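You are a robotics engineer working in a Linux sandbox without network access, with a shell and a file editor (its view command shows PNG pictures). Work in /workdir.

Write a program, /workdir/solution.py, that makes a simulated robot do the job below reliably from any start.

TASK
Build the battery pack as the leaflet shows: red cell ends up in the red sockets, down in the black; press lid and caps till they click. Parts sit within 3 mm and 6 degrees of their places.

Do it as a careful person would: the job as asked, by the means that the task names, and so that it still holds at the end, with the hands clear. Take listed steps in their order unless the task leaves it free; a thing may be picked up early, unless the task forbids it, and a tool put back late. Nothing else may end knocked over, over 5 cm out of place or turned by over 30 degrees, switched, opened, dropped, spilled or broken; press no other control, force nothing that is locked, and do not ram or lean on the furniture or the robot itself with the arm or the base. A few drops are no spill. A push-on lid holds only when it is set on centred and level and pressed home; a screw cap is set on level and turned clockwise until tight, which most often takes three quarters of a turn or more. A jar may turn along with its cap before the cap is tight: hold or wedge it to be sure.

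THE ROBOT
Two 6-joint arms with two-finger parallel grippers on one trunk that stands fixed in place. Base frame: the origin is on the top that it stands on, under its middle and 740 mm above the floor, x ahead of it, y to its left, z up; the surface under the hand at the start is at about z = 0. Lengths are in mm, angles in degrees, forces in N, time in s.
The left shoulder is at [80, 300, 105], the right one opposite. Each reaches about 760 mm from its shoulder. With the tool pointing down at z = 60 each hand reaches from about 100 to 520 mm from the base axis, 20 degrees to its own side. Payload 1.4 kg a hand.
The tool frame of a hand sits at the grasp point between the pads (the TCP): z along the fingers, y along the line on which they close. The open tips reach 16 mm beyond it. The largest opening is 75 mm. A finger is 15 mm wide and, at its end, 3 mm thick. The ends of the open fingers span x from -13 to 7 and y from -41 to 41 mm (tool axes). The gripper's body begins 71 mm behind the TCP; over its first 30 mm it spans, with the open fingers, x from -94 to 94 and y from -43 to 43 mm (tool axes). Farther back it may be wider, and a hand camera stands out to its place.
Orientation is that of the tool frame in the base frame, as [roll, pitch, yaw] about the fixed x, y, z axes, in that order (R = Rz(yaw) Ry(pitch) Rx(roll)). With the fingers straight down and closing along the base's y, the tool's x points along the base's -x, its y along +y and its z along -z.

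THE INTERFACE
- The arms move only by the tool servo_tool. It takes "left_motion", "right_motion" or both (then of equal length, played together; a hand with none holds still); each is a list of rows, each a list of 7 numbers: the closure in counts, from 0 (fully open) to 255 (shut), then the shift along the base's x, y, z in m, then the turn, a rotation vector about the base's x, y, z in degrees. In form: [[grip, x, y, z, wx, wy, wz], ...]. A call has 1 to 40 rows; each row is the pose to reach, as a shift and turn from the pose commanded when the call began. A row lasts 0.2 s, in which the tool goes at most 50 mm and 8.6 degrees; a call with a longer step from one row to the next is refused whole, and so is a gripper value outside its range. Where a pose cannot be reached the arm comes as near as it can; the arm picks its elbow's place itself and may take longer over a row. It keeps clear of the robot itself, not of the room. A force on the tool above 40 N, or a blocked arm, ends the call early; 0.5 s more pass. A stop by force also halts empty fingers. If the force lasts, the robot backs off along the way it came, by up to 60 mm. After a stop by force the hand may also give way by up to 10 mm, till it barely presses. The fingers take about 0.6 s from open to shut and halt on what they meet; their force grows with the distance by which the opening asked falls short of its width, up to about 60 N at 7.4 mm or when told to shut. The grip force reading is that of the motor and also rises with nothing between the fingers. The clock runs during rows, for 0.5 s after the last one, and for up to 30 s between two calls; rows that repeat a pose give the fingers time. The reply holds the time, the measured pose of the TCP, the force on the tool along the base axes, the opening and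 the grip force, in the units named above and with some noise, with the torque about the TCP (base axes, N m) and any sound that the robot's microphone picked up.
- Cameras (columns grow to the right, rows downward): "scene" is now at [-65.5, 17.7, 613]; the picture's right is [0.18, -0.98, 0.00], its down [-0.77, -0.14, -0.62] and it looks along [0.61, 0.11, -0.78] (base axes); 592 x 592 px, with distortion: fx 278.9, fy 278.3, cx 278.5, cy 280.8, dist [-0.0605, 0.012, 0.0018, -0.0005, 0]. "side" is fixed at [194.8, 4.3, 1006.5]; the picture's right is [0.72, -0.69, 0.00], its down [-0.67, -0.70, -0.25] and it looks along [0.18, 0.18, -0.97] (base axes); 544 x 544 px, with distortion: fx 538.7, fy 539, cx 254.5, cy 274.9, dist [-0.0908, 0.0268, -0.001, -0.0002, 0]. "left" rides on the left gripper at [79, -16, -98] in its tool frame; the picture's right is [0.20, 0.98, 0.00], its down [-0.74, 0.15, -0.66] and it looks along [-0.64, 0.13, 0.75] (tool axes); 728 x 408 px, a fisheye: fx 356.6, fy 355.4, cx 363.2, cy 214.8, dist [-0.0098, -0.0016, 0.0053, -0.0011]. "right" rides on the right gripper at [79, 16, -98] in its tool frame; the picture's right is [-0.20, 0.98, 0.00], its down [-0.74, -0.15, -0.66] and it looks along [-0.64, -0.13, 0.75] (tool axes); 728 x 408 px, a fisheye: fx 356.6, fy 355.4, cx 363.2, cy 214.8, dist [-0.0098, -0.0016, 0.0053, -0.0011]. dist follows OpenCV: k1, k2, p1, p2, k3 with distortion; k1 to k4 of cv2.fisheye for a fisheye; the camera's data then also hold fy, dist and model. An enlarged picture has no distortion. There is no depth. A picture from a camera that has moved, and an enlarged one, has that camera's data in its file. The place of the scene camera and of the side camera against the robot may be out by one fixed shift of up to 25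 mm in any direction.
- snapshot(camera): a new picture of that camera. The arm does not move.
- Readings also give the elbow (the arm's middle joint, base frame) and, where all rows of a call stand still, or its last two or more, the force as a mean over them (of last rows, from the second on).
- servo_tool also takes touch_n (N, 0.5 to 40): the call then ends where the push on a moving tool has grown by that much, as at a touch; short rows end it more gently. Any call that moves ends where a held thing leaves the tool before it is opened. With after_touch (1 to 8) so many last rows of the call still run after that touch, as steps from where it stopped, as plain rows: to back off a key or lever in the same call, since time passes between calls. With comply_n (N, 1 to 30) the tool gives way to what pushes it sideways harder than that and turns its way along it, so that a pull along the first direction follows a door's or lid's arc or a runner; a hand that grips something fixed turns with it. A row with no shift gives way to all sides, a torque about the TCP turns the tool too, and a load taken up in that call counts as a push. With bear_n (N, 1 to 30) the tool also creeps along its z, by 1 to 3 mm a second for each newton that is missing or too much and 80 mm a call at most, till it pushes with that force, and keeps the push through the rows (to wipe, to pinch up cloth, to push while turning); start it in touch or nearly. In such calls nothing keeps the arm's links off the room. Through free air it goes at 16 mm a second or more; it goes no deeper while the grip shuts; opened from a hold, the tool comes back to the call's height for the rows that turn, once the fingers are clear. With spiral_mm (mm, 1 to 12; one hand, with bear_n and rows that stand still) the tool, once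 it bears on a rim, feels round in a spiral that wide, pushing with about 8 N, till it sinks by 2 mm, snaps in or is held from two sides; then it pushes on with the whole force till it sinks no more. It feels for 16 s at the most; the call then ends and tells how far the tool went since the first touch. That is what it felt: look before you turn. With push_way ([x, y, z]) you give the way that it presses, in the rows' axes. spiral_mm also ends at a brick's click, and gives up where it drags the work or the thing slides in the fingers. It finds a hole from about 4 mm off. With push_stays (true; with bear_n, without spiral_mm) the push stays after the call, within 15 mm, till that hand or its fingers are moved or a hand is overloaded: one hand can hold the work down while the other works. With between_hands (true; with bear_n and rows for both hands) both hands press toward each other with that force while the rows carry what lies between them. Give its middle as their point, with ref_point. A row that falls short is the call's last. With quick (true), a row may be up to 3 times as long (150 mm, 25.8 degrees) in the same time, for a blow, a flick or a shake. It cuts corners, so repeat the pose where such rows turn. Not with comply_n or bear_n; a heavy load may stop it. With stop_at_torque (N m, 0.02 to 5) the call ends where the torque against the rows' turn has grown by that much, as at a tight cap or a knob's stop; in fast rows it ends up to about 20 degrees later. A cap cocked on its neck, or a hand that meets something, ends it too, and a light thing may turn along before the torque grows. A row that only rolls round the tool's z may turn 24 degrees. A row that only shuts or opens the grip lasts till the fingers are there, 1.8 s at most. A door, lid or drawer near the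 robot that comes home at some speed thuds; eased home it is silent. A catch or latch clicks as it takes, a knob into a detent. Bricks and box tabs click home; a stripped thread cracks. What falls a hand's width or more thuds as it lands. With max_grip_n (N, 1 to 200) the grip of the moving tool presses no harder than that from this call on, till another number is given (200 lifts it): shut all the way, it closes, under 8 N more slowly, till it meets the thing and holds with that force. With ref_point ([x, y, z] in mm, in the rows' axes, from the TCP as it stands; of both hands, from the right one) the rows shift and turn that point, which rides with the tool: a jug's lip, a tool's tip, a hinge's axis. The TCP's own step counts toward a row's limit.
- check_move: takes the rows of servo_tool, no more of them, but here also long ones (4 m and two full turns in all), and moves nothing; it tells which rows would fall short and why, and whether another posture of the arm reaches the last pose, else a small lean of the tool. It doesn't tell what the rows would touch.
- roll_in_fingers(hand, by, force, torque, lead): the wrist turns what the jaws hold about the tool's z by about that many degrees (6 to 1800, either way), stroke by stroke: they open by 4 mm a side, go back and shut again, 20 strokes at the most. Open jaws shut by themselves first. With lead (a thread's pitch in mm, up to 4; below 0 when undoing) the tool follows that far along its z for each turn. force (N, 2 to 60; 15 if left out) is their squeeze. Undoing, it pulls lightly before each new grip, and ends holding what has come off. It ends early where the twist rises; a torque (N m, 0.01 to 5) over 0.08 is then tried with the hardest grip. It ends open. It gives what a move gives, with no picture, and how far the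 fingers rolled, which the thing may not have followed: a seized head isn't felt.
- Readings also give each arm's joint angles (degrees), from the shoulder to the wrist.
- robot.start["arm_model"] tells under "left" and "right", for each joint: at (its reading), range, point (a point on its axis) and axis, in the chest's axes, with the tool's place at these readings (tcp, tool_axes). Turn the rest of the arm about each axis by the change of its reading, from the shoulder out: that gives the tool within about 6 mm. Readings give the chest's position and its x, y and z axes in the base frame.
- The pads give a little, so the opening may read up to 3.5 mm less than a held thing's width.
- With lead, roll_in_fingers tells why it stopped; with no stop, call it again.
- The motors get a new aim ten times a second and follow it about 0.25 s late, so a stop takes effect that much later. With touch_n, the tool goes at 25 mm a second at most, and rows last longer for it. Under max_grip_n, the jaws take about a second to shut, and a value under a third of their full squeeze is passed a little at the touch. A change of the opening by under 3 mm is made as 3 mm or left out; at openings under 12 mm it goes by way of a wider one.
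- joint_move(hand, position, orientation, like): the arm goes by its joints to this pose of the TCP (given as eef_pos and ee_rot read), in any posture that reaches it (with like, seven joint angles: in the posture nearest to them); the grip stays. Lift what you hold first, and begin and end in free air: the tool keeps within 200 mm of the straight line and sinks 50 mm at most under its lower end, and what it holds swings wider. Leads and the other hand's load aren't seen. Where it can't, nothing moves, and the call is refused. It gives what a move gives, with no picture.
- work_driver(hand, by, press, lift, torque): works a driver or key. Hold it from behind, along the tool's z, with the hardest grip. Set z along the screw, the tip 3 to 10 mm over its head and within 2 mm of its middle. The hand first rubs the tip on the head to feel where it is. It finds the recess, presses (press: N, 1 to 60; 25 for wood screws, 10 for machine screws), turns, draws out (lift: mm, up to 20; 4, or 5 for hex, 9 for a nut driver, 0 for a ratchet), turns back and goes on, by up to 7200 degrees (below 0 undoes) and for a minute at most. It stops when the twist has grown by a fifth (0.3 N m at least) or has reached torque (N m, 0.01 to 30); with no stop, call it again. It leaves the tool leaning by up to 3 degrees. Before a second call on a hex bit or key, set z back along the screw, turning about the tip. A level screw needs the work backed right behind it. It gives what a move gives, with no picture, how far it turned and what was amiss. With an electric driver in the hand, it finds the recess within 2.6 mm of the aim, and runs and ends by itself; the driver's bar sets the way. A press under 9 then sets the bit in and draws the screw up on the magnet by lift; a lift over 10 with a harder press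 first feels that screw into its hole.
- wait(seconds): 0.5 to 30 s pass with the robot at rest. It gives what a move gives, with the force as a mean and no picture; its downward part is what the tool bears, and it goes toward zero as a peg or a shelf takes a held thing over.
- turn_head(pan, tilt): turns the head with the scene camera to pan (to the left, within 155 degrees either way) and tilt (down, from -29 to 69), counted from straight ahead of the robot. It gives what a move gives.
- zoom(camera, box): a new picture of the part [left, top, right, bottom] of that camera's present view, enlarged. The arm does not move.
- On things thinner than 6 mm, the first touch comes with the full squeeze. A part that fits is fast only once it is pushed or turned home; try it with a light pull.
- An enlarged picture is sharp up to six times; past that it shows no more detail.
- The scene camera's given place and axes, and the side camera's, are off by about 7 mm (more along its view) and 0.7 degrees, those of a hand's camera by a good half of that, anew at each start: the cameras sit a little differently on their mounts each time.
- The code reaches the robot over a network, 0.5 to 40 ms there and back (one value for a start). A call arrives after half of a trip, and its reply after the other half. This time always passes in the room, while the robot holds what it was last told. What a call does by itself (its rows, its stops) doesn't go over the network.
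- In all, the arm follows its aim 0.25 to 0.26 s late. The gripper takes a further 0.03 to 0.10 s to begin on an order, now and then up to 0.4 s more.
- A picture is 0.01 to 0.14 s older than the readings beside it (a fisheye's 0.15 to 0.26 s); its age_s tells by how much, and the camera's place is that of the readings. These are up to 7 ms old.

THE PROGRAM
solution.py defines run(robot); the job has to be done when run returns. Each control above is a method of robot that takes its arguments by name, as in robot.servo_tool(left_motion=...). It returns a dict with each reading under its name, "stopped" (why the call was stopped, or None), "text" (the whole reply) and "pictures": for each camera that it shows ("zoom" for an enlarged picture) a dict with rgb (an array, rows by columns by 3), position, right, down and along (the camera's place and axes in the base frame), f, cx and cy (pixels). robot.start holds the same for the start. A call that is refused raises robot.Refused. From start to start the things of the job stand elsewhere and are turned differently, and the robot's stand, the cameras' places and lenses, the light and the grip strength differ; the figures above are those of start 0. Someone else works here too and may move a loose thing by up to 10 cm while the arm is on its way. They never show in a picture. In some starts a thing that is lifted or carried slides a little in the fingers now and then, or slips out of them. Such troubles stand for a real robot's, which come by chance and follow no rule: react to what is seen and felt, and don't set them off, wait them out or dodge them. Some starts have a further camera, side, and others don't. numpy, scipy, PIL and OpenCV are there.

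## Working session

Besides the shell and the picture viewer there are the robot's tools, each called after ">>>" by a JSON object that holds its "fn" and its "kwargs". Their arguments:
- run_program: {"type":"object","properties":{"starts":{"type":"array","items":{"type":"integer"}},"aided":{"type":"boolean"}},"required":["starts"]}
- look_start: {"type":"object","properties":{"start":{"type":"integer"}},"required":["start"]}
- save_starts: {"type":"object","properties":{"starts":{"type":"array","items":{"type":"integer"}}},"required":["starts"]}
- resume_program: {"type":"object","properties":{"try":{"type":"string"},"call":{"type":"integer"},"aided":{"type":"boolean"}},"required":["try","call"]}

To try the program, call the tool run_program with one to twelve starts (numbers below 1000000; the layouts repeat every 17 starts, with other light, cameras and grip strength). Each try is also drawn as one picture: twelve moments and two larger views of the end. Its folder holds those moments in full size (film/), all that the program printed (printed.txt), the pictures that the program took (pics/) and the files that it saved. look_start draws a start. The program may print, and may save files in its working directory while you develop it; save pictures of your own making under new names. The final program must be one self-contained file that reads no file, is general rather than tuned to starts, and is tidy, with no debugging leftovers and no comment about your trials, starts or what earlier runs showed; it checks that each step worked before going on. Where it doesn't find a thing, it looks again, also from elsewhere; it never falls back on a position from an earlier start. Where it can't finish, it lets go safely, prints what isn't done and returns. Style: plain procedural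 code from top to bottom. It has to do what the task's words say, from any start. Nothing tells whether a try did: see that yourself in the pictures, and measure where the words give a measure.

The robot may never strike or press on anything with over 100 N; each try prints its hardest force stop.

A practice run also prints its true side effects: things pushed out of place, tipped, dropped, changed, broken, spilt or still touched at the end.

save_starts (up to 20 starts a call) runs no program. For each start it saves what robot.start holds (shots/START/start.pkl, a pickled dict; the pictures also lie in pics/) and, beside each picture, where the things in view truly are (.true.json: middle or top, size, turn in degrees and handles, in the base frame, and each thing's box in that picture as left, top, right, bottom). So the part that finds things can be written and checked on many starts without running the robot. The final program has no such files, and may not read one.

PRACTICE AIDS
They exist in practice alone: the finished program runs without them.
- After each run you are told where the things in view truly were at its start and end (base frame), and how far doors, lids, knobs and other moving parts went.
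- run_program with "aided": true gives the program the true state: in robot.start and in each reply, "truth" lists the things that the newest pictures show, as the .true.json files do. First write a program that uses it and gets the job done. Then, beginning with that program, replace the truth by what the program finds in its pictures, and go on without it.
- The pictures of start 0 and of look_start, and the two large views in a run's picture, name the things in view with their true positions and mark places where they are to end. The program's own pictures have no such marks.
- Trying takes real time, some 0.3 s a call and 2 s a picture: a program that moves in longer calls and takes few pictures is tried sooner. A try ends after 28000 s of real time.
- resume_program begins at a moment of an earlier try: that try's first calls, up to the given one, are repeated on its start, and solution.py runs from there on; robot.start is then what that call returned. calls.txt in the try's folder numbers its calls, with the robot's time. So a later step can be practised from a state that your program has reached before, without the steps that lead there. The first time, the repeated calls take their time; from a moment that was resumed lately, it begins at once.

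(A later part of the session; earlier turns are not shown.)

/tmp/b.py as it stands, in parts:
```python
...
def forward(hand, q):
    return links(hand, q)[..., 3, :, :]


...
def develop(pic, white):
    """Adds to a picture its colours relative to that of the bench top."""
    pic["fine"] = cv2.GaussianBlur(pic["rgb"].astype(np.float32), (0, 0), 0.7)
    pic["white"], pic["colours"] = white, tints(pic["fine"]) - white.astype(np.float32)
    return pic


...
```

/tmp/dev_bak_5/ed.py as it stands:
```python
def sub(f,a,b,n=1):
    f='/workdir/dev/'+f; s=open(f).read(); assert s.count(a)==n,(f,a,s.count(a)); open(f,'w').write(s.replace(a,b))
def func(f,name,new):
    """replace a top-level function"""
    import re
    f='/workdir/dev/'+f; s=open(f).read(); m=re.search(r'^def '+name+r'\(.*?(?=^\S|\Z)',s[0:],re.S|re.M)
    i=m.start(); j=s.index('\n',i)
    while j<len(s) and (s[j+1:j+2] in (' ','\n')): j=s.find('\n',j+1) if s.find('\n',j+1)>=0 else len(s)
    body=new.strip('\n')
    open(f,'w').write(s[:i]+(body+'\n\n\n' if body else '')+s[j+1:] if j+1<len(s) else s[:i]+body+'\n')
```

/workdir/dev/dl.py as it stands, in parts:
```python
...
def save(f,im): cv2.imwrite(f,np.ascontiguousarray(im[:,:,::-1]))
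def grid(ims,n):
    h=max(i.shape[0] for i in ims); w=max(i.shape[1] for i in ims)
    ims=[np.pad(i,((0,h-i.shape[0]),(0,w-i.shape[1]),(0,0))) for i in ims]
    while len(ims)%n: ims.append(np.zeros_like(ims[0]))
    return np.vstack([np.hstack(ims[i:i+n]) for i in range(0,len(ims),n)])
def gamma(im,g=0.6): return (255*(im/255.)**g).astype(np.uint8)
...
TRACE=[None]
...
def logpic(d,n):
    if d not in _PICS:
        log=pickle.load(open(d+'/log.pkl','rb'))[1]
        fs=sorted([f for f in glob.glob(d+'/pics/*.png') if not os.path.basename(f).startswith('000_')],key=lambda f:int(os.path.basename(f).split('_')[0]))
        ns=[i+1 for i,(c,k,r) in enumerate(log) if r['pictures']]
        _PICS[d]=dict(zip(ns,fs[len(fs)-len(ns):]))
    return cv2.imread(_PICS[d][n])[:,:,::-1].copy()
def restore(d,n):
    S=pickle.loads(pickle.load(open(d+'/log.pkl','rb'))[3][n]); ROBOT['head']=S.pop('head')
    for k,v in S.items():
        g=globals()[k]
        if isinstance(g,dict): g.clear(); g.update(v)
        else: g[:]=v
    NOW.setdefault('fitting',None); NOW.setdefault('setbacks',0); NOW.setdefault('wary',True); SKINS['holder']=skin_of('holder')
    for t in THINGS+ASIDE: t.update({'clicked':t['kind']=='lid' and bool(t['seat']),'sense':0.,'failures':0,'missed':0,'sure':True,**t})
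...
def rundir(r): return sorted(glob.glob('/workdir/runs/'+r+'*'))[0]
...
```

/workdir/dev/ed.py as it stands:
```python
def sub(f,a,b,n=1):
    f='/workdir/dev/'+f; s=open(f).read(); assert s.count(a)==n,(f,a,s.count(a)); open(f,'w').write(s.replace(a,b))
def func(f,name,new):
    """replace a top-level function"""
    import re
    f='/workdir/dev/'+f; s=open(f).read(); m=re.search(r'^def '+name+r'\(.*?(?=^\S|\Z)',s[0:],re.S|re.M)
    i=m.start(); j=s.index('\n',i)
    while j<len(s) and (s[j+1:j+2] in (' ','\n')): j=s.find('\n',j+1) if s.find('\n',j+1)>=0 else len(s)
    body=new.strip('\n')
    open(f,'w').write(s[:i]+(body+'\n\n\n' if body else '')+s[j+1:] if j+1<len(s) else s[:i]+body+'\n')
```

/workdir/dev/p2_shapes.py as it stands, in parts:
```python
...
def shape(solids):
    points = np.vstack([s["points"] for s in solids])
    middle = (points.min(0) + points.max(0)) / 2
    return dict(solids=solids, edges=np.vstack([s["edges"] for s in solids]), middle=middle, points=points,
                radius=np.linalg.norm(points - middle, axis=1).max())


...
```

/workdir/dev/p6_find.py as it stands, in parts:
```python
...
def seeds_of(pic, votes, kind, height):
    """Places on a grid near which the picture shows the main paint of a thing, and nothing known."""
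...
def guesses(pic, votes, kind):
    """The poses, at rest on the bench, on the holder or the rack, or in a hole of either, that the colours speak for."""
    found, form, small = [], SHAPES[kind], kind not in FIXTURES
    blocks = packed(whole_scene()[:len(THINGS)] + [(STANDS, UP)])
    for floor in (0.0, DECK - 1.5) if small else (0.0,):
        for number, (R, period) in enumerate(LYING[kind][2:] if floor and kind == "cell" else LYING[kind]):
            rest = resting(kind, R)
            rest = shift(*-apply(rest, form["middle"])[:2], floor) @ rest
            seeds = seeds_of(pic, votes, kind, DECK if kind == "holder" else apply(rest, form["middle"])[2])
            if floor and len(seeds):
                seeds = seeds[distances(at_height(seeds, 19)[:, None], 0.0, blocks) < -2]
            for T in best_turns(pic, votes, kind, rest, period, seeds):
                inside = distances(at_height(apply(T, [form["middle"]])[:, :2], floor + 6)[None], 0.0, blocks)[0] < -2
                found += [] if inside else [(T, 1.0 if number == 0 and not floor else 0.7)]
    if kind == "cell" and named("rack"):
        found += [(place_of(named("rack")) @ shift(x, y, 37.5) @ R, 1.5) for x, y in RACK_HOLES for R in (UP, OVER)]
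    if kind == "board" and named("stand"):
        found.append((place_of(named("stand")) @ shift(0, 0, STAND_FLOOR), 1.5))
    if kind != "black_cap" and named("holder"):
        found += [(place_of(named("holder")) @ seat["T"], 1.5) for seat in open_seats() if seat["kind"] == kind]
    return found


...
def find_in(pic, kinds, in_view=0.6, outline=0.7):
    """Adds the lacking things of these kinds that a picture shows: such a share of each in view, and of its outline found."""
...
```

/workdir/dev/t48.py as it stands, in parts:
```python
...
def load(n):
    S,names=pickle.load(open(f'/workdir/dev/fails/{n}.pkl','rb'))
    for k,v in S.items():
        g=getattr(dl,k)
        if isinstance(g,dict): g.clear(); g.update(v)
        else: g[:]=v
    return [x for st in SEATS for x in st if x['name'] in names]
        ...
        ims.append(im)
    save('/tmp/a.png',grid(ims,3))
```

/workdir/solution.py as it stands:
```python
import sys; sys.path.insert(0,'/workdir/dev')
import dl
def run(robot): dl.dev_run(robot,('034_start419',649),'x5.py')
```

```bash
cd /workdir/dev; export OMP_NUM_THREADS=1; python - <<'E'
from ed import *
sub('p6_find.py','''            if floor and len(seeds):
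''','''            if kind == "holder" and ASIDE:
                uppermost = max(ASIDE, key=lambda thing: thing["T"][2, 3])
                seeds = np.vstack([seeds, seeds_of(pic, votes, uppermost["kind"], uppermost["T"][2, 3] + 6)])
            if floor and len(seeds):
''')
E
cat > t54.py <<'E'
from dl import *
import dl
for run,n0,ns in (('040',669,(669,673,677)),('039',517,(517,520))):
  d=rundir(run); V=pickle.load(open(d+'/log.pkl','rb'))[2]; print(sorted(k for k in V if n0-1<=k<n0+10))
  for n in [k for k in sorted(V) if n0<=k<n0+9]:
    restore(d,n0); v=V[n]; pic=dict(v['meta'],rgb=logpic(d,n)); develop(pic,pic['white'])
    if pic['camera'] not in HANDS:
        for h in HANDS: ARMS[h]['read']=forward(h,ARMS[h]['park'])
    elif n>n0: continue
    dl.TRACE[0]=sys.stdout; print(run,n,pic['camera']); find_in(pic,['holder'])
E
python t54.py | cut -c1-170
```

```text
[669, 672, 673, 674, 675, 676, 677]
040 669 right
[0] guess holder [ 417.6  -335.34    0.13] area [7386.49 4143.78] edges [0.78 0.09] colour [0.57 0.29] shown [0.84 0.98]
[0] adopt holder [ 417.65 -335.35    0.04] 0.77 202 None
040 672 scene
[0] guess holder [ 419.26 -335.08   -0.  ] area [10992.79  9434.52  5743.02] edges [0.78 0.67 0.28] colour [0.62 0.53 0.24] shown [1. 1. 1.]
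[0] adopt holder [ 419.15 -335.11   -0.  ] 0.78 105 None
040 673 scene
[0] guess holder [ 417.86 -335.38    0.06] area [12856.18 10291.29] edges [0.9  0.59] colour [0.77 0.58] shown [1. 1.]
[0] adopt holder [ 417.89 -335.37    0.03] 0.9 360 None
040 674 scene
040 675 scene
040 676 scene
040 677 scene
[0] guess holder [ 417.69 -335.32   -0.03] area [7763.69] edges [0.53] colour [0.54] shown [0.71]
[0] adopt holder [ 416.98 -334.67    0.01] 0.5 188 None
[517, 520, 522, 524]
039 517 left
039 520 scene
[0] guess holder [283.92 353.88  -0.  ] area [15523.12 15104.03 12253.    8778.06] edges [0.52 0.6  0.6  0.62] colour [0.79 0.78 0.78 0.78] shown [0.87 0.87 0.87 0.92]
[0] adopt holder [283.9  353.88  -0.  ] 0.59 113 None
```

```bash
cd /workdir/dev; export OMP_NUM_THREADS=1; timeout 560 python t22.py $(seq 0 16) | cut -c1-170; python build.py; cp /workdir/solution.py built_041.py; awk 'length>130{print FILENAME": "FNR}' /workdir/solution.py
```

```text
0 0 12 celL14 (R16) redR9 (R14) blaR7
1 1 19 (R28) (R21stand) boaR9 (R11) redL4
2 2 19 (L16) celL5 celL12 (L21) celR8 (L22) (R15stand) boaL3
3 3 13 (L12) boaL5 (L14) blaL3
4 4 19 (L21) (R14stand) boaL3 (R14) redL6
5 5 13 (R22) (R15stand) boaL4 (L12) blaL5
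6 6 43 briL12 (slide[-139.  -80.]t52R7<22s>) briR3 (R23stand) boaL6 (slide[-139.  -80.]t45R8) (R16) redL4 blaR11
7 7 9 (L23) (R16stand) boaL5
8 8 13 (L12) redL5 (L15) blaL4
9 9 15 (R23) (R16stand) boaR4 (R20) redL7
10 10 11 (R15) boaL8 (L14) redR7
11 11 16 (R29) (R16stand) boaR4 (R13) redR5
12 12 88 (slide[-52. -30.]t66L16<20s>) (slide[ -63. -108.]t52L13<21s>) briR8 (L34) (R24) (L17stand) boaL5 (slide[-25. -25.]t45L11) (slide[ -80. -139.]t45R10) (R12) redL4 
13 13 23 briR11 (R23) (R16stand) boaR5 (slide[-155.   41.]t45R8) (R13) redR5
14 14 18 (R13) boaL4 (L11) redL4 (L14) blaL3
15 15 11 (L12) boaL5 redL11 (L12) blaL5
16 16 25 (L13) boaL5 (L21) (L13) blaL2
2636 lines; over 130: 0
```

>>> {"fn": "run_program", "kwargs": {"starts": [505,506,507,508,509,510,511,512,513,514,515,516], "aided": false}}

```text
start 505: the program ran to its end; ended at 1607 s after 937 calls; force stops 0; side effects: none; picture: runs/041_start505/film.png
truly, at the start (base frame, mm): cell holder middle [380.0, 38.0, 48.0], turned 0.0 degrees; pack cell middle [300.0, -147.0, 33.0], turned -124.0 degrees; pack cell middle [171.0, -49.0, 33.0], turned -156.0 degrees; pack cell middle [382.0, 192.0, 33.0], turned 84.0 degrees; pack cell middle [312.0, -92.0, 33.0], turned -180.0 degrees; pack cell middle [85.0, 98.0, 38.0], turned 23.0 degrees; pack cell middle [134.0, 75.0, 38.0], turned 23.0 degrees; pack cell middle [167.0, 89.0, 38.0], turned 23.0 degrees; pack cell middle [184.0, 140.0, 38.0], turned 23.0 degrees; contact bridge middle [762.0, 102.0, 12.0], turned -45.0 degrees; contact bridge middle [628.0, -45.0, 12.0], turned -161.0 degrees; contact bridge middle [442.0, 153.0, 12.0], turned -48.0 degrees; contact bridge middle [500.0, -177.0, 12.0], turned -64.0 degrees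; balancer board middle [689.0, 183.0, 7.0], turned -14.0 degrees; pack lid middle [443.0, -70.0, 5.0], turned -7.0 degrees; red terminal cap middle [625.0, 67.0, 9.0], turned 162.0 degrees
truly, at the end (base frame, mm): cell holder middle [380.0, 38.0, 48.0], turned 0.0 degrees; pack cell middle [329.0, 20.0, 40.0], turned -138.0 degrees; pack cell middle [397.0, 20.0, 40.0], turned -80.0 degrees; pack cell middle [431.0, 20.0, 40.0], turned 98.0 degrees; pack cell middle [363.0, 20.0, 40.0], turned 152.0 degrees; pack cell middle [397.0, 56.0, 40.0], turned 93.0 degrees; pack cell middle [329.0, 56.0, 40.0], turned 92.0 degrees; pack cell middle [363.0, 56.0, 40.0], turned 26.0 degrees; pack cell middle [431.0, 56.0, 40.0], turned 62.0 degrees; contact bridge middle [329.0, 38.0, 75.0], turned 0.0 degrees; contact bridge middle [363.0, 38.0, 75.0], turned 180.0 degrees; contact bridge middle [431.0, 38.0, 75.0], turned 0.0 degrees; contact bridge middle [397.0, 38.0, 75.0], turned 1.0 degrees; balancer board middle [487.0, 38.0, 35.0], turned 0.0 degrees; pack lid middle [380.0, 38.0, 92.0], turned 0.0 degrees; red terminal cap middle [273.0, 20.0, 36.0], turned 104.0 degrees
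The pack is built.

start 506: the program ran to its end; ended at 1634 s after 966 calls; force stops 0; side effects: none; picture: runs/041_start506/film.png
truly, at the start (base frame, mm): cell holder middle [361.0, -234.0, 48.0], turned -44.0 degrees; pack cell middle [254.0, -111.0, 33.0], turned 8.0 degrees; pack cell middle [267.0, -254.0, 33.0], turned 74.0 degrees; pack cell middle [165.0, -95.0, 33.0], turned 10.0 degrees; pack cell middle [217.0, -56.0, 33.0], turned -3.0 degrees; pack cell middle [250.0, 54.0, 38.0], turned -41.0 degrees; pack cell middle [251.0, 0.0, 38.0], turned -41.0 degrees; pack cell middle [278.0, -23.0, 38.0], turned -41.0 degrees; pack cell middle [331.0, -17.0, 38.0], turned -41.0 degrees; contact bridge middle [530.0, -225.0, 12.0], turned 90.0 degrees; contact bridge middle [437.0, -478.0, 12.0], turned -77.0 degrees; contact bridge middle [710.0, -332.0, 12.0], turned 173.0 degrees; contact bridge middle [635.0, -624.0, 12.0], turned -40.0 degrees; balancer board middle [435.0, -116.0, 7.0], turned 57.0 degrees; pack lid middle [243.0, -365.0, 5.0], turned -76.0 degrees; red terminal cap middle [657.0, -539.0, 9.0], turned 21.0 degrees
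truly, at the end (base frame, mm): cell holder middle [362.0, -234.0, 48.0], turned -44.0 degrees; pack cell middle [362.0, -259.0, 40.0], turned -81.0 degrees; pack cell middle [312.0, -212.0, 40.0], turned 13.0 degrees; pack cell middle [337.0, -235.0, 40.0], turned -84.0 degrees; pack cell middle [386.0, -282.0, 40.0], turned -95.0 degrees; pack cell middle [362.0, -209.0, 40.0], turned -150.0 degrees; pack cell middle [387.0, -233.0, 40.0], turned -148.0 degrees; pack cell middle [411.0, -256.0, 40.0], turned 117.0 degrees; pack cell middle [337.0, -185.0, 40.0], turned 151.0 degrees; contact bridge middle [374.0, -246.0, 75.0], turned 137.0 degrees; contact bridge middle [398.0, -269.0, 75.0], turned -44.0 degrees; contact bridge middle [325.0, -199.0, 75.0], turned 136.0 degrees; contact bridge middle [349.0, -222.0, 75.0], turned -44.0 degrees; balancer board middle [440.0, -309.0, 35.0], turned -44.0 degrees; pack lid middle [362.0, -234.0, 92.0], turned -44.0 degrees; red terminal cap middle [272.0, -173.0, 36.0], turned 62.0 degrees
The cell slipped in the right hand.
The cell slipped in the right hand.
The cell slipped in the right hand.
The pack is built.

start 507: the program ran to its end; ended at 1291 s after 791 calls; force stops 0; side effects: none; picture: runs/041_start507/film.png
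truly, at the start (base frame, mm): cell holder middle [388.0, 194.0, 48.0], turned -137.0 degrees; pack cell middle [515.0, 171.0, 33.0], turned -2.0 degrees; pack cell middle [544.0, 442.0, 33.0], turned -26.0 degrees; pack cell middle [452.0, 91.0, 33.0], turned -167.0 degrees; pack cell middle [464.0, 459.0, 33.0], turned -179.0 degrees; pack cell middle [694.0, 356.0, 38.0], turned -122.0 degrees; pack cell middle [641.0, 346.0, 38.0], turned -122.0 degrees; pack cell middle [622.0, 315.0, 38.0], turned -122.0 degrees; pack cell middle [637.0, 264.0, 38.0], turned -122.0 degrees; contact bridge middle [230.0, -9.0, 12.0], turned -3.0 degrees; contact bridge middle [326.0, -112.0, 12.0], turned -81.0 degrees; contact bridge middle [143.0, 169.0, 12.0], turned -135.0 degrees; contact bridge middle [109.0, -83.0, 12.0], turned 10.0 degrees; balancer board middle [390.0, 27.0, 7.0], turned -73.0 degrees; pack lid middle [251.0, 406.0, 5.0], turned 30.0 degrees; red terminal cap middle [415.0, 114.0, 9.0], turned -84.0 degrees
truly, at the end (base frame, mm): cell holder middle [388.0, 194.0, 48.0], turned -137.0 degrees; pack cell middle [363.0, 196.0, 40.0], turned 37.0 degrees; pack cell middle [338.0, 173.0, 40.0], turned -83.0 degrees; pack cell middle [388.0, 219.0, 40.0], turned -91.0 degrees; pack cell middle [413.0, 242.0, 40.0], turned 180.0 degrees; pack cell middle [363.0, 146.0, 40.0], turned 175.0 degrees; pack cell middle [388.0, 169.0, 40.0], turned -73.0 degrees; pack cell middle [437.0, 216.0, 40.0], turned -78.0 degrees; pack cell middle [413.0, 193.0, 40.0], turned -91.0 degrees; contact bridge middle [400.0, 206.0, 75.0], turned 43.0 degrees; contact bridge middle [351.0, 160.0, 75.0], turned -137.0 degrees; contact bridge middle [375.0, 182.0,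 75.0], turned 42.0 degrees; contact bridge middle [425.0, 229.0, 75.0], turned 43.0 degrees; balancer board middle [309.0, 121.0, 35.0], turned 43.0 degrees; pack lid middle [388.0, 194.0, 92.0], turned 43.0 degrees; red terminal cap middle [454.0, 280.0, 36.0], turned 12.0 degrees
The cell slipped in the left hand.
The pack is built.

start 508: the program ran to its end; ended at 1273 s after 478 calls; force stops 0; side effects: bp rack tipped; picture: runs/041_start508/film.png
truly, at the start (base frame, mm): cell holder middle [279.0, 345.0, 48.0], turned 146.0 degrees; pack cell middle [417.0, 384.0, 33.0], turned 179.0 degrees; pack cell middle [495.0, 500.0, 33.0], turned -35.0 degrees; pack cell middle [452.0, 283.0, 33.0], turned 150.0 degrees; pack cell middle [247.0, 194.0, 33.0], turned -176.0 degrees; pack cell middle [626.0, 431.0, 38.0], turned -141.0 degrees; pack cell middle [573.0, 440.0, 38.0], turned -141.0 degrees; pack cell middle [545.0, 417.0, 38.0], turned -141.0 degrees; pack cell middle [542.0, 363.0, 38.0], turned -141.0 degrees; contact bridge middle [155.0, 235.0, 12.0], turned 10.0 degrees; contact bridge middle [168.0, -52.0, 12.0], turned 108.0 degrees; contact bridge middle [351.0, 95.0, 12.0], turned 20.0 degrees; contact bridge middle [131.0, 31.0, 12.0], turned -95.0 degrees; balancer board middle [418.0, 161.0, 7.0], turned 38.0 degrees; pack lid middle [354.0, 559.0, 5.0], turned -147.0 degrees; red terminal cap middle [360.0, 203.0, 9.0], turned -118.0 degrees
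truly, at the end (base frame, mm): cell holder middle [279.0, 345.0, 48.0], turned 146.0 degrees; pack cell middle [417.0, 384.0, 33.0], turned 179.0 degrees; pack cell middle [495.0, 500.0, 33.0], turned -35.0 degrees; pack cell middle [452.0, 283.0, 33.0], turned 150.0 degrees; pack cell middle [254.0, -91.0, 9.0], turned 10.0 degrees; pack cell middle [198.0, 283.0, 9.0], turned 20.0 degrees; pack cell middle [144.0, 279.0, 9.0], turned 47.0 degrees; pack cell middle [311.0, 301.0, 40.0], turned 60.0 degrees; pack cell middle [197.0, 318.0, 33.0], turned 98.0 degrees; contact bridge middle [139.0, 227.0, 12.0], turned 18.0 degrees; contact bridge middle [168.0, -52.0, 12.0], turned 108.0 degrees; contact bridge middle [351.0, 95.0, 12.0], turned 20.0 degrees; contact bridge middle [131.0, 31.0, 12.0], turned -95.0 degrees; balancer board middle [418.0, 161.0, 7.0], turned 38.0 degrees; pack lid middle [354.0, 559.0, 5.0], turned -147.0 degrees; red terminal cap middle [360.0, 203.0, 9.0], turned -118.0 degrees
Not done: cell at (-17, 18); cell at (17, 18); cell at (51, 18); cell at (-51, -18); cell at (-17, -18); cell at (17, -18); cell at (51, -18); bridge at (-51, 0); bridge at (-17, 0); bridge at (17, 0); bridge at (51, 0); board at (108, 0); lid at (0, 0); red cap at (-107, -18); black cap at (-107, 18).

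start 509: the program ran to its end; ended at 1387 s after 822 calls; force stops 0; side effects: none; picture: runs/041_start509/film.png
truly, at the start (base frame, mm): cell holder middle [354.0, 244.0, 48.0], turned -129.0 degrees; pack cell middle [668.0, 263.0, 33.0], turned 137.0 degrees; pack cell middle [492.0, 401.0, 33.0], turned 54.0 degrees; pack cell middle [514.0, 567.0, 33.0], turned -37.0 degrees; pack cell middle [487.0, 330.0, 33.0], turned 86.0 degrees; pack cell middle [630.0, 423.0, 38.0], turned -139.0 degrees; pack cell middle [577.0, 429.0, 38.0], turned -139.0 degrees; pack cell middle [550.0, 406.0, 38.0], turned -139.0 degrees; pack cell middle [549.0, 352.0, 38.0], turned -139.0 degrees; contact bridge middle [105.0, -90.0, 12.0], turned -117.0 degrees; contact bridge middle [432.0, 53.0, 12.0], turned 51.0 degrees; contact bridge middle [484.0, 139.0, 12.0], turned -51.0 degrees; contact bridge middle [246.0, 39.0, 12.0], turned -55.0 degrees; balancer board middle [524.0, 262.0, 7.0], turned 44.0 degrees; pack lid middle [337.0, 423.0, 5.0], turned -151.0 degrees; red terminal cap middle [193.0, 58.0, 9.0], turned -28.0 degrees
truly, at the end (base frame, mm): cell holder middle [354.0, 244.0, 48.0], turned -129.0 degrees; pack cell middle [308.0, 216.0, 40.0], turned 104.0 degrees; pack cell middle [351.0, 268.0, 40.0], turned 94.0 degrees; pack cell middle [329.0, 242.0, 40.0], turned -113.0 degrees; pack cell middle [372.0, 295.0, 40.0], turned 116.0 degrees; pack cell middle [335.0, 193.0, 40.0], turned 148.0 degrees; pack cell middle [357.0, 219.0, 40.0], turned -116.0 degrees; pack cell middle [379.0, 246.0, 40.0], turned -124.0 degrees; pack cell middle [401.0, 272.0, 40.0], turned -83.0 degrees; contact bridge middle [343.0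, 231.0, 75.0], turned -129.0 degrees; contact bridge middle [386.0, 284.0, 75.0], turned 51.0 degrees; contact bridge middle [322.0, 205.0, 75.0], turned -129.0 degrees; contact bridge middle [365.0, 257.0, 75.0], turned 51.0 degrees; balancer board middle [285.0, 161.0, 35.0], turned 51.0 degrees; pack lid middle [354.0, 244.0, 92.0], turned -129.0 degrees; red terminal cap middle [408.0, 338.0, 36.0], turned 19.0 degrees
The pack is built.

start 510: the program ran to its end; ended at 1212 s after 724 calls; force stops 0; side effects: none; picture: runs/041_start510/film.png
truly, at the start (base frame, mm): cell holder middle [369.0, 173.0, 48.0], turned 117.0 degrees; pack cell middle [728.0, 426.0, 33.0], turned -130.0 degrees; pack cell middle [453.0, 355.0, 33.0], turned 53.0 degrees; pack cell middle [428.0, 298.0, 33.0], turned -42.0 degrees; pack cell middle [482.0, 311.0, 33.0], turned 83.0 degrees; pack cell middle [592.0, 271.0, 38.0], turned -131.0 degrees; pack cell middle [538.0, 271.0, 38.0], turned -131.0 degrees; pack cell middle [514.0, 244.0, 38.0], turned -131.0 degrees; pack cell middle [521.0, 190.0, 38.0], turned -131.0 degrees; contact bridge middle [341.0, -115.0, 12.0], turned -4.0 degrees; contact bridge middle [158.0, 232.0, 12.0], turned 112.0 degrees; contact bridge middle [186.0, 118.0, 12.0], turned -44.0 degrees; contact bridge middle [143.0, -64.0, 12.0], turned 130.0 degrees; balancer board middle [226.0, 307.0, 7.0], turned 99.0 degrees; pack lid middle [371.0, 442.0, 5.0], turned 72.0 degrees; red terminal cap middle [201.0, -35.0, 9.0], turned -48.0 degrees
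truly, at the end (base frame, mm): cell holder middle [369.0, 172.0, 48.0], turned 117.0 degrees; pack cell middle [362.0, 226.0, 40.0], turned -150.0 degrees; pack cell middle [393.0, 165.0, 40.0], turned -21.0 degrees; pack cell middle [408.0, 135.0, 40.0], turned -129.0 degrees; pack cell middle [377.0, 196.0, 40.0], turned 18.0 degrees; pack cell middle [330.0, 210.0, 40.0], turned -121.0 degrees; pack cell middle [345.0, 179.0, 40.0], turned 176.0 degrees; pack cell middle [360.0, 149.0, 40.0], turned 133.0 degrees; pack cell middle [376.0, 119.0, 40.0], turned -154.0 degrees; contact bridge middle [361.0, 188.0, 75.0], turned 117.0 degrees; contact bridge middle [346.0, 218.0, 75.0], turned 116.0 degrees; contact bridge middle [377.0, 157.0, 75.0], turned 116.0 degrees; contact bridge middle [392.0, 127.0, 75.0], turned -63.0 degrees; balancer board middle [321.0, 269.0, 35.0], turned -63.0 degrees; pack lid middle [369.0, 172.0, 92.0], turned -63.0 degrees; red terminal cap middle [433.0, 85.0, 36.0], turned 161.0 degrees
The pack is built.

start 511: the program ran to its end; ended at 2017 s after 1147 calls; force stops 0; side effects: none; picture: runs/041_start511/film.png
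truly, at the start (base frame, mm): cell holder middle [372.0, 58.0, 48.0], turned -30.0 degrees; pack cell middle [216.0, 44.0, 33.0], turned -14.0 degrees; pack cell middle [524.0, 312.0, 33.0], turned 179.0 degrees; pack cell middle [253.0, 267.0, 33.0], turned 33.0 degrees; pack cell middle [202.0, 235.0, 33.0], turned 160.0 degrees; pack cell middle [398.0, 324.0, 38.0], turned -90.0 degrees; pack cell middle [358.0, 288.0, 38.0], turned -90.0 degrees; pack cell middle [358.0, 252.0, 38.0], turned -90.0 degrees; pack cell middle [398.0, 216.0, 38.0], turned -90.0 degrees; contact bridge middle [320.0, -130.0, 12.0], turned 83.0 degrees; contact bridge middle [569.0, -258.0, 12.0], turned 72.0 degrees; contact bridge middle [180.0, -180.0, 12.0], turned 143.0 degrees; contact bridge middle [586.0, -357.0, 12.0], turned 148.0 degrees; balancer board middle [287.0, -381.0, 7.0], turned 10.0 degrees; pack lid middle [113.0, 54.0, 5.0], turned -97.0 degrees; red terminal cap middle [391.0, -340.0, 9.0], turned 97.0 degrees
truly, at the end (base frame, mm): cell holder middle [308.0, 18.0, 48.0], turned -26.0 degrees; pack cell middle [346.0, -21.0, 40.0], turned 34.0 degrees; pack cell middle [285.0, 9.0, 40.0], turned 151.0 degrees; pack cell middle [315.0, -6.0, 40.0], turned -7.0 degrees; pack cell middle [254.0, 24.0, 40.0], turned 130.0 degrees; pack cell middle [361.0, 12.0, 40.0], turned -129.0 degrees; pack cell middle [270.0, 56.0, 40.0], turned -113.0 degrees; pack cell middle [300.0, 41.0, 40.0], turned -66.0 degrees; pack cell middle [331.0, 27.0, 40.0], turned -103.0 degrees; contact bridge middle [354.0, -4.0, 75.0], turned 155.0 degrees; contact bridge middle [323.0, 10.0, 75.0], turned 154.0 degrees; contact bridge middle [292.0, 25.0, 75.0], turned 154.0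 degrees; contact bridge middle [262.0, 40.0, 75.0], turned 154.0 degrees; balancer board middle [405.0, -29.0, 35.0], turned 154.0 degrees; pack lid middle [308.0, 18.0, 92.0], turned -26.0 degrees; red terminal cap middle [204.0, 48.0, 36.0], turned 80.0 degrees
The pack is built.

start 512: the program ran to its end; ended at 1419 s after 825 calls; force stops 0; side effects: none; picture: runs/041_start512/film.png
truly, at the start (base frame, mm): cell holder middle [357.0, 261.0, 48.0], turned 41.0 degrees; pack cell middle [687.0, 512.0, 33.0], turned -96.0 degrees; pack cell middle [511.0, 342.0, 33.0], turned -5.0 degrees; pack cell middle [421.0, 450.0, 33.0], turned 39.0 degrees; pack cell middle [341.0, 445.0, 33.0], turned 5.0 degrees; pack cell middle [763.0, 368.0, 38.0], turned -137.0 degrees; pack cell middle [709.0, 372.0, 38.0], turned -137.0 degrees; pack cell middle [683.0, 348.0, 38.0], turned -137.0 degrees; pack cell middle [684.0, 294.0, 38.0], turned -137.0 degrees; contact bridge middle [614.0, 212.0, 12.0], turned -65.0 degrees; contact bridge middle [383.0, 162.0, 12.0], turned -38.0 degrees; contact bridge middle [316.0, -134.0, 12.0], turned 95.0 degrees; contact bridge middle [208.0, 102.0, 12.0], turned 22.0 degrees; balancer board middle [494.0, 165.0, 7.0], turned -52.0 degrees; pack lid middle [231.0, 336.0, 5.0], turned 32.0 degrees; red terminal cap middle [249.0, -61.0, 9.0], turned 76.0 degrees
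truly, at the end (base frame, mm): cell holder middle [357.0, 261.0, 48.0], turned 41.0 degrees; pack cell middle [356.0, 236.0, 40.0], turned -172.0 degrees; pack cell middle [307.0, 241.0, 40.0], turned 2.0 degrees; pack cell middle [382.0, 258.0, 40.0], turned 60.0 degrees; pack cell middle [408.0, 280.0, 40.0], turned -26.0 degrees; pack cell middle [330.0, 214.0, 40.0], turned -125.0 degrees; pack cell middle [333.0, 263.0, 40.0], turned 155.0 degrees; pack cell middle [358.0, 286.0, 40.0], turned -96.0 degrees; pack cell middle [384.0, 308.0, 40.0], turned -150.0 degrees; contact bridge middle [319.0, 227.0, 75.0], turned -140.0 degrees; contact bridge middle [370.0, 272.0, 75.0], turned -139.0 degrees; contact bridge middle [345.0, 250.0, 75.0], turned 41.0 degrees; contact bridge middle [396.0, 294.0, 75.0], turned 41.0 degrees; balancer board middle [439.0, 331.0, 35.0], turned -139.0 degrees; pack lid middle [357.0, 261.0, 92.0], turned 41.0 degrees; red terminal cap middle [288.0, 178.0, 36.0], turned 131.0 degrees
The cell slipped in the left hand.
The pack is built.

start 513: the program ran to its end; ended at 1223 s after 761 calls; force stops 0; side effects: none; picture: runs/041_start513/film.png
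truly, at the start (base frame, mm): cell holder middle [385.0, 186.0, 48.0], turned -136.0 degrees; pack cell middle [405.0, 324.0, 33.0], turned -53.0 degrees; pack cell middle [620.0, 501.0, 33.0], turned 8.0 degrees; pack cell middle [512.0, 113.0, 33.0], turned 64.0 degrees; pack cell middle [523.0, 449.0, 33.0], turned -93.0 degrees; pack cell middle [672.0, 330.0, 38.0], turned -165.0 degrees; pack cell middle [626.0, 359.0, 38.0], turned -165.0 degrees; pack cell middle [592.0, 349.0, 38.0], turned -165.0 degrees; pack cell middle [567.0, 301.0, 38.0], turned -165.0 degrees; contact bridge middle [253.0, -45.0, 12.0], turned 132.0 degrees; contact bridge middle [118.0, 85.0, 12.0], turned -126.0 degrees; contact bridge middle [290.0, -170.0, 12.0], turned -139.0 degrees; contact bridge middle [129.0, -129.0, 12.0], turned -100.0 degrees; balancer board middle [446.0, 84.0, 7.0], turned -95.0 degrees; pack lid middle [271.0, 213.0, 5.0], turned 40.0 degrees; red terminal cap middle [270.0, 353.0, 9.0], turned -148.0 degrees
truly, at the end (base frame, mm): cell holder middle [385.0, 185.0, 48.0], turned -136.0 degrees; pack cell middle [409.0, 234.0, 40.0], turned -37.0 degrees; pack cell middle [336.0, 163.0, 40.0], turned -52.0 degrees; pack cell middle [360.0, 187.0, 40.0], turned 120.0 degrees; pack cell middle [385.0, 210.0, 40.0], turned -79.0 degrees; pack cell middle [361.0, 137.0, 40.0], turned 134.0 degrees; pack cell middle [385.0, 161.0, 40.0], turned -122.0 degrees; pack cell middle [410.0, 184.0, 40.0], turned -145.0 degrees; pack cell middle [435.0, 208.0, 40.0], turned -122.0 degrees; contact bridge middle [398.0, 197.0, 75.0], turned -137.0 degrees; contact bridge middle [422.0, 221.0, 75.0], turned -136.0 degrees; contact bridge middle [349.0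, 150.0, 75.0], turned -136.0 degrees; contact bridge middle [373.0, 174.0, 75.0], turned -136.0 degrees; balancer board middle [307.0, 110.0, 35.0], turned 44.0 degrees; pack lid middle [385.0, 185.0, 92.0], turned 44.0 degrees; red terminal cap middle [450.0, 273.0, 36.0], turned 14.0 degrees
The pack is built.

start 514: the program ran to its end; ended at 1390 s after 802 calls; force stops 0; side effects: none; picture: runs/041_start514/film.png
truly, at the start (base frame, mm): cell holder middle [410.0, 221.0, 48.0], turned 89.0 degrees; pack cell middle [512.0, 356.0, 33.0], turned 83.0 degrees; pack cell middle [197.0, 575.0, 33.0], turned 67.0 degrees; pack cell middle [403.0, 593.0, 33.0], turned 1.0 degrees; pack cell middle [294.0, 533.0, 33.0], turned 109.0 degrees; pack cell middle [367.0, 514.0, 38.0], turned -84.0 degrees; pack cell middle [331.0, 474.0, 38.0], turned -84.0 degrees; pack cell middle [335.0, 438.0, 38.0], turned -84.0 degrees; pack cell middle [379.0, 406.0, 38.0], turned -84.0 degrees; contact bridge middle [240.0, -143.0, 12.0], turned -155.0 degrees; contact bridge middle [309.0, 141.0, 12.0], turned -42.0 degrees; contact bridge middle [524.0, 127.0, 12.0], turned 151.0 degrees; contact bridge middle [212.0, 32.0, 12.0], turned -37.0 degrees; balancer board middle [227.0, 138.0, 9.0], turned 70.0 degrees; pack lid middle [197.0, 255.0, 5.0], turned -70.0 degrees; red terminal cap middle [518.0, 37.0, 9.0], turned 116.0 degrees
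truly, at the end (base frame, mm): cell holder middle [410.0, 221.0, 48.0], turned 89.0 degrees; pack cell middle [429.0, 272.0, 40.0], turned 20.0 degrees; pack cell middle [429.0, 203.0, 40.0], turned 8.0 degrees; pack cell middle [429.0, 238.0, 40.0], turned -44.0 degrees; pack cell middle [428.0, 169.0, 40.0], turned 110.0 degrees; pack cell middle [392.0, 170.0, 40.0], turned -138.0 degrees; pack cell middle [393.0, 272.0, 40.0], turned 146.0 degrees; pack cell middle [393.0, 238.0, 40.0], turned -120.0 degrees; pack cell middle [393.0, 204.0, 40.0], turned -176.0 degrees; contact bridge middle [411.0, 204.0, 75.0], turned -91.0 degrees; contact bridge middle [411.0, 237.0, 75.0], turned 90.0 degrees; contact bridge middle [411.0, 272.0, 75.0], turned 89.0 degrees; contact bridge middle [410.0, 169.0, 75.0], turned 89.0 degrees; balancer board middle [412.0, 329.0, 35.0], turned 89.0 degrees; pack lid middle [410.0, 221.0, 92.0], turned 89.0 degrees; red terminal cap middle [427.0, 114.0, 36.0], turned 134.0 degrees
The pack is built.

start 515: the program ran to its end; ended at 1421 s after 840 calls; force stops 0; side effects: none; picture: runs/041_start515/film.png
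truly, at the start (base frame, mm): cell holder middle [428.0, 239.0, 48.0], turned 36.0 degrees; pack cell middle [516.0, 444.0, 33.0], turned -62.0 degrees; pack cell middle [425.0, 374.0, 33.0], turned 90.0 degrees; pack cell middle [572.0, 497.0, 33.0], turned 22.0 degrees; pack cell middle [624.0, 321.0, 33.0], turned 173.0 degrees; pack cell middle [652.0, 443.0, 38.0], turned -135.0 degrees; pack cell middle [598.0, 445.0, 38.0], turned -135.0 degrees; pack cell middle [573.0, 420.0, 38.0], turned -135.0 degrees; pack cell middle [576.0, 366.0, 38.0], turned -135.0 degrees; contact bridge middle [135.0, 176.0, 12.0], turned -108.0 degrees; contact bridge middle [299.0, 452.0, 12.0], turned 125.0 degrees; contact bridge middle [269.0, -105.0, 12.0], turned -119.0 degrees; contact bridge middle [227.0, 191.0, 12.0], turned -125.0 degrees; balancer board middle [68.0, 78.0, 7.0], turned -98.0 degrees; pack lid middle [190.0, 340.0, 5.0], turned -47.0 degrees; red terminal cap middle [198.0, -85.0, 9.0], turned 167.0 degrees
truly, at the end (base frame, mm): cell holder middle [428.0, 239.0, 48.0], turned 36.0 degrees; pack cell middle [453.0, 234.0, 40.0], turned -52.0 degrees; pack cell middle [480.0, 254.0, 40.0], turned -141.0 degrees; pack cell middle [425.0, 214.0, 40.0], turned 30.0 degrees; pack cell middle [397.0, 194.0, 40.0], turned -152.0 degrees; pack cell middle [404.0, 243.0, 40.0], turned -151.0 degrees; pack cell middle [432.0, 263.0, 40.0], turned -112.0 degrees; pack cell middle [376.0, 224.0, 40.0], turned 177.0 degrees; pack cell middle [459.0, 283.0, 40.0], turned -130.0 degrees; contact bridge middle [387.0, 209.0, 75.0], turned -145.0 degrees; contact bridge middle [470.0, 269.0, 75.0], turned 35.0 degrees; contact bridge middle [414.0, 229.0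, 75.0], turned -144.0 degrees; contact bridge middle [442.0, 249.0, 75.0], turned -145.0 degrees; balancer board middle [516.0, 301.0, 35.0], turned 36.0 degrees; pack lid middle [428.0, 239.0, 92.0], turned 36.0 degrees; red terminal cap middle [352.0, 161.0, 36.0], turned 111.0 degrees
The cell slipped in the left hand.
The lid slipped in the left hand.
The pack is built.

start 516: the program ran to its end; ended at 1384 s after 799 calls; force stops 0; side effects: none; picture: runs/041_start516/film.png
truly, at the start (base frame, mm): cell holder middle [356.0, 30.0, 48.0], turned 6.0 degrees; pack cell middle [96.0, -146.0, 33.0], turned -139.0 degrees; pack cell middle [366.0, 129.0, 33.0], turned -123.0 degrees; pack cell middle [128.0, 25.0, 33.0], turned -127.0 degrees; pack cell middle [54.0, -69.0, 33.0], turned 107.0 degrees; pack cell middle [69.0, 145.0, 38.0], turned 4.0 degrees; pack cell middle [107.0, 107.0, 38.0], turned 4.0 degrees; pack cell middle [143.0, 109.0, 38.0], turned 4.0 degrees; pack cell middle [177.0, 151.0, 38.0], turned 4.0 degrees; contact bridge middle [417.0, 197.0, 12.0], turned 61.0 degrees; contact bridge middle [643.0, 114.0, 12.0], turned 176.0 degrees; contact bridge middle [691.0, 184.0, 12.0], turned -91.0 degrees; contact bridge middle [685.0, -45.0, 12.0], turned -36.0 degrees; balancer board middle [370.0, -122.0, 7.0], turned -58.0 degrees; pack lid middle [380.0, -62.0, 5.0], turned 0.0 degrees; red terminal cap middle [625.0, 11.0, 9.0], turned 23.0 degrees
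truly, at the end (base frame, mm): cell holder middle [356.0, 30.0, 48.0], turned 6.0 degrees; pack cell middle [341.0, 10.0, 40.0], turned -163.0 degrees; pack cell middle [307.0, 6.0, 40.0], turned -102.0 degrees; pack cell middle [408.0, 17.0, 40.0], turned 164.0 degrees; pack cell middle [375.0, 14.0, 40.0], turned 37.0 degrees; pack cell middle [371.0, 50.0, 40.0], turned -54.0 degrees; pack cell middle [303.0, 42.0, 40.0], turned -68.0 degrees; pack cell middle [337.0, 46.0, 40.0], turned 32.0 degrees; pack cell middle [405.0, 53.0, 40.0], turned 0.0 degrees; contact bridge middle [407.0, 35.0, 75.0], turned 6.0 degrees; contact bridge middle [373.0, 32.0, 75.0], turned -173.0 degrees; contact bridge middle [305.0, 24.0, 75.0], turned -175.0 degrees; contact bridge middle [339.0, 28.0, 75.0], turned 6.0 degrees; balancer board middle [464.0, 41.0, 35.0], turned 6.0 degrees; pack lid middle [356.0, 30.0, 92.0], turned 6.0 degrees; red terminal cap middle [251.0, 0.0, 36.0], turned 81.0 degrees
The pack is built.
```

View /workdir/runs/041_start508/film.png

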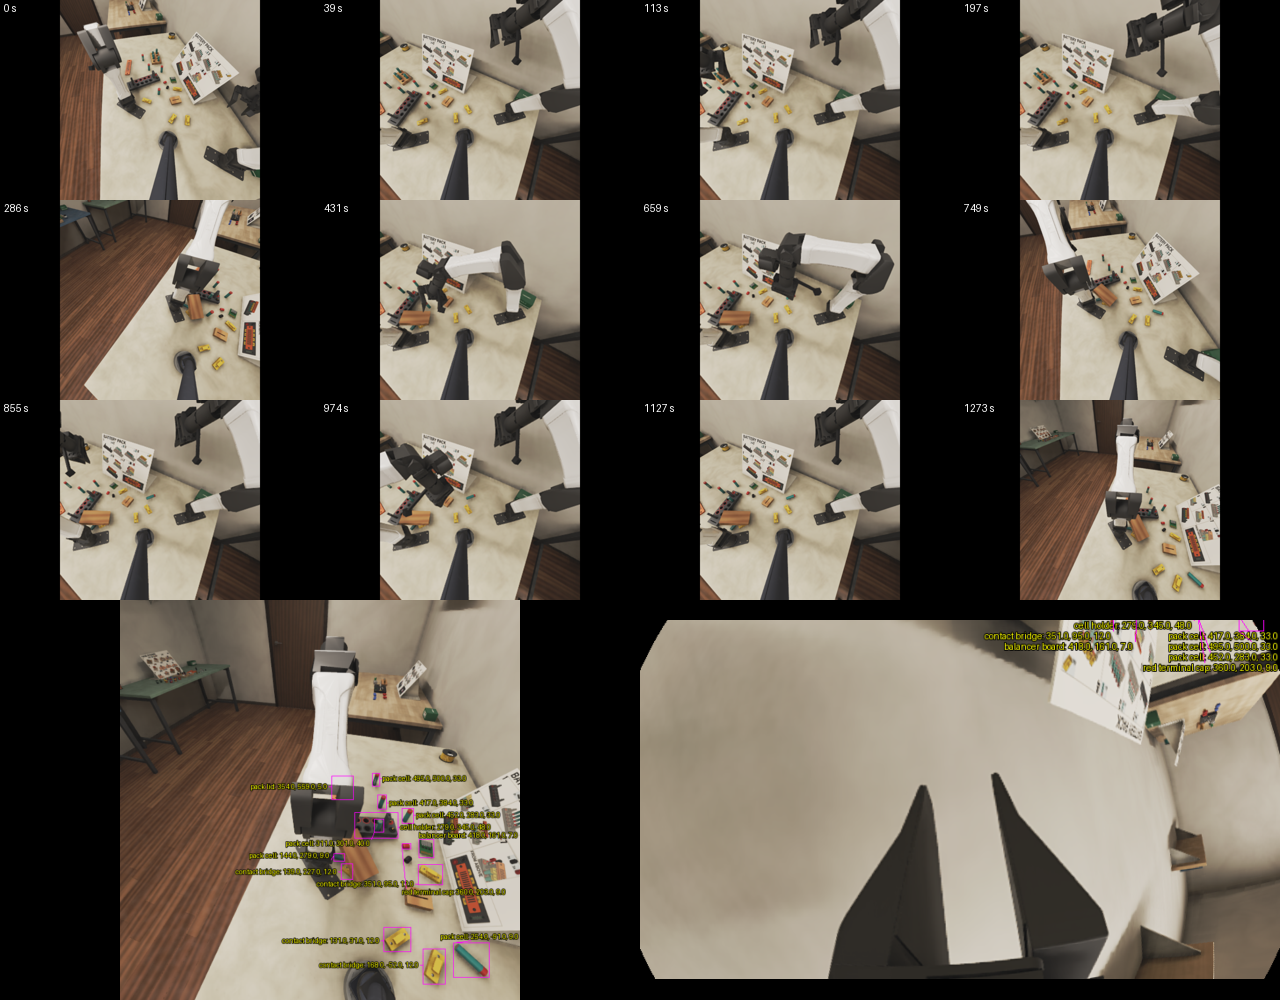

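```bash
cd /workdir/runs/041_start508; ls; ls pics | wc -l; sed -n 1,100p calls.txt | cut -c1-110 | awk '{printf "%s | ", $0} NR%3==0{print ""}' | head -40
```

```text
calls.txt
film
film.png
pics
printed.txt
solution.py
466
1 4.6 s servo_tool | 2 7.9 s servo_tool | 3 7.9 s snapshot | 
4 10.8 s servo_tool | 5 10.9 s snapshot | 6 14.4 s zoom | 
7 15.3 s zoom | 8 19.6 s zoom | 9 21.3 s zoom | 
10 23.4 s zoom | 11 25.8 s zoom | 12 26.1 s zoom | 
13 26.6 s zoom | 14 27.6 s zoom | 15 27.8 s zoom | 
16 29.3 s zoom | 17 29.6 s zoom | 18 29.9 s zoom | 
19 30.8 s zoom | 20 36.1 s turn_head | 21 36.1 s snapshot | 
22 39.4 s turn_head | 23 39.5 s snapshot | 24 40.7 s zoom | 
25 46.6 s servo_tool | 26 49.1 s servo_tool | 27 49.2 s snapshot | 
28 53.9 s servo_tool | 29 53.9 s snapshot | 30 59.8 s servo_tool | 
31 65.3 s servo_tool | 32 67.7 s servo_tool | 33 67.7 s snapshot | 
34 73.0 s servo_tool | 35 73.0 s snapshot | 36 79.3 s servo_tool | 
37 83.9 s servo_tool | 38 87.2 s servo_tool | 39 87.3 s snapshot | 
40 92.1 s servo_tool | 41 92.1 s snapshot | 42 97.2 s servo_tool | 
43 97.2 s snapshot | 44 102.2 s servo_tool | 45 102.2 s snapshot | 
46 107.1 s servo_tool | 47 107.1 s snapshot | 48 113.4 s servo_tool | 
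49 119.0 s servo_tool | 50 120.7 s servo_tool | 51 126.3 s servo_tool | 
52 129.8 s servo_tool | 53 129.8 s snapshot | 54 136.3 s servo_tool | 
55 140.1 s servo_tool | 56 145.4 s servo_tool | 57 145.5 s snapshot | 
58 150.1 s servo_tool | 59 150.1 s snapshot | 60 156.2 s servo_tool | 
61 156.2 s snapshot | 62 161.2 s servo_tool | 63 161.2 s snapshot | 
64 165.2 s servo_tool | 65 165.2 s snapshot | 66 171.3 s servo_tool | 
67 176.8 s servo_tool | 68 177.6 s servo_tool | 69 183.1 s servo_tool | 
70 186.4 s servo_tool | 71 186.5 s snapshot | 72 191.0 s servo_tool | 
73 196.6 s servo_tool | 74 200.6 s servo_tool | 75 206.1 s servo_tool | 
76 208.6 s servo_tool | 77 208.7 s snapshot | 78 210.8 s servo_tool | 
79 210.8 s snapshot | 80 212.5 s servo_tool | 81 212.5 s snapshot | 
82 214.0 s servo_tool | 83 215.2 s servo_tool | 84 216.3 s servo_tool | 
85 217.4 s servo_tool | 86 219.2 s servo_tool | 87 221.7 s servo_tool | 
88 223.4 s servo_tool | 89 229.4 s servo_tool | 90 234.9 s servo_tool | 
91 237.1 s servo_tool | 92 237.1 s snapshot | 93 239.7 s servo_tool | 
94 240.8 s servo_tool | 95 241.9 s servo_tool | 96 243.0 s servo_tool | 
97 243.1 s snapshot | 98 245.1 s servo_tool | 99 246.2 s servo_tool | 
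100 247.3 s servo_tool | 
```

```bash
cd /workdir/runs/041_start508; ls pics | grep png | sed -n 1,60p | tr '\n' ' '; cat > /workdir/dev/t55.py <<'E'
# t55.py run pic numbers... : grid of a run's pictures
from dl import *
d=rundir(sys.argv[1]); ims=[]
for n in sys.argv[2:]:
    f=glob.glob(f'{d}/pics/{int(n):03d}_*.png')[0]; im=gamma(cv2.imread(f)[:,:,::-1],0.75); im=cv2.resize(im,None,fx=640/im.shape[1],fy=640/im.shape[1]) if im.shape[1]>im.shape[0] else cv2.resize(im,(360,360)); im=im.copy(); cv2.putText(im,os.path.basename(f),(4,16),0,0.6,(255,0,0),2); ims.append(im)
save('/tmp/a.png',grid(ims,3))
E
grep -n "snapshot\|zoom" calls.txt | awk '{print NR": "$0}' | sed -n 30,45p | cut -c1-50 | tr '\n' ' '
```

```text
000_left.png 000_right.png 000_scene.png 000_side.png 004_scene.png 006_scene.png 007_zoom.png 008_zoom.png 009_zoom.png 011_zoom.png 012_zoom.png 013_zoom.png 015_zoom.png 016_zoom.png 017_zoom.png 018_zoom.png 019_zoom.png 020_zoom.png 021_zoom.png 022_zoom.png 025_scene.png 027_scene.png 028_zoom.png 032_left.png 035_left.png 041_right.png 044_right.png 050_left.png 052_left.png 055_left.png 057_left.png 060_left.png 069_right.png 074_left.png 077_left.png 079_left.png 082_left.png 084_left.png 092_right.png 100_left.png 102_left.png 104_left.png 117_left.png 122_left.png 128_left.png 129_zoom.png 140_left.png 143_scene.png 144_zoom.png 145_zoom.png 146_zoom.png 147_zoom.png 148_zoom.png 149_zoom.png 150_zoom.png 151_zoom.png 154_scene.png 156_scene.png 157_zoom.png 159_left.png 30: 57:57 145.5 s snapshot 31: 59:59 150.1 s snapshot 32: 61:61 156.2 s snapshot 33: 63:63 161.2 s snapshot 34: 65:65 165.2 s snapshot 35: 71:71 186.5 s snapshot 36: 77:77 208.7 s snapshot 37: 79:79 210.8 s snapshot 38: 81:81 212.5 s snapshot 39: 92:92 237.1 s snapshot 40: 97:97 243.1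 s snapshot 41: 102:102 248.5 s snapshot 42: 103:103 249.4 s zoom 43: 113:113 261.6 s snapshot 44: 116:116 269.8 s snapshot 45: 117:117 272.0 s zoom 
```

```bash
cd /workdir/dev; python t55.py 041_start508 20 74 100 102 104 117 122 128 129
```

```text
(no output)
```

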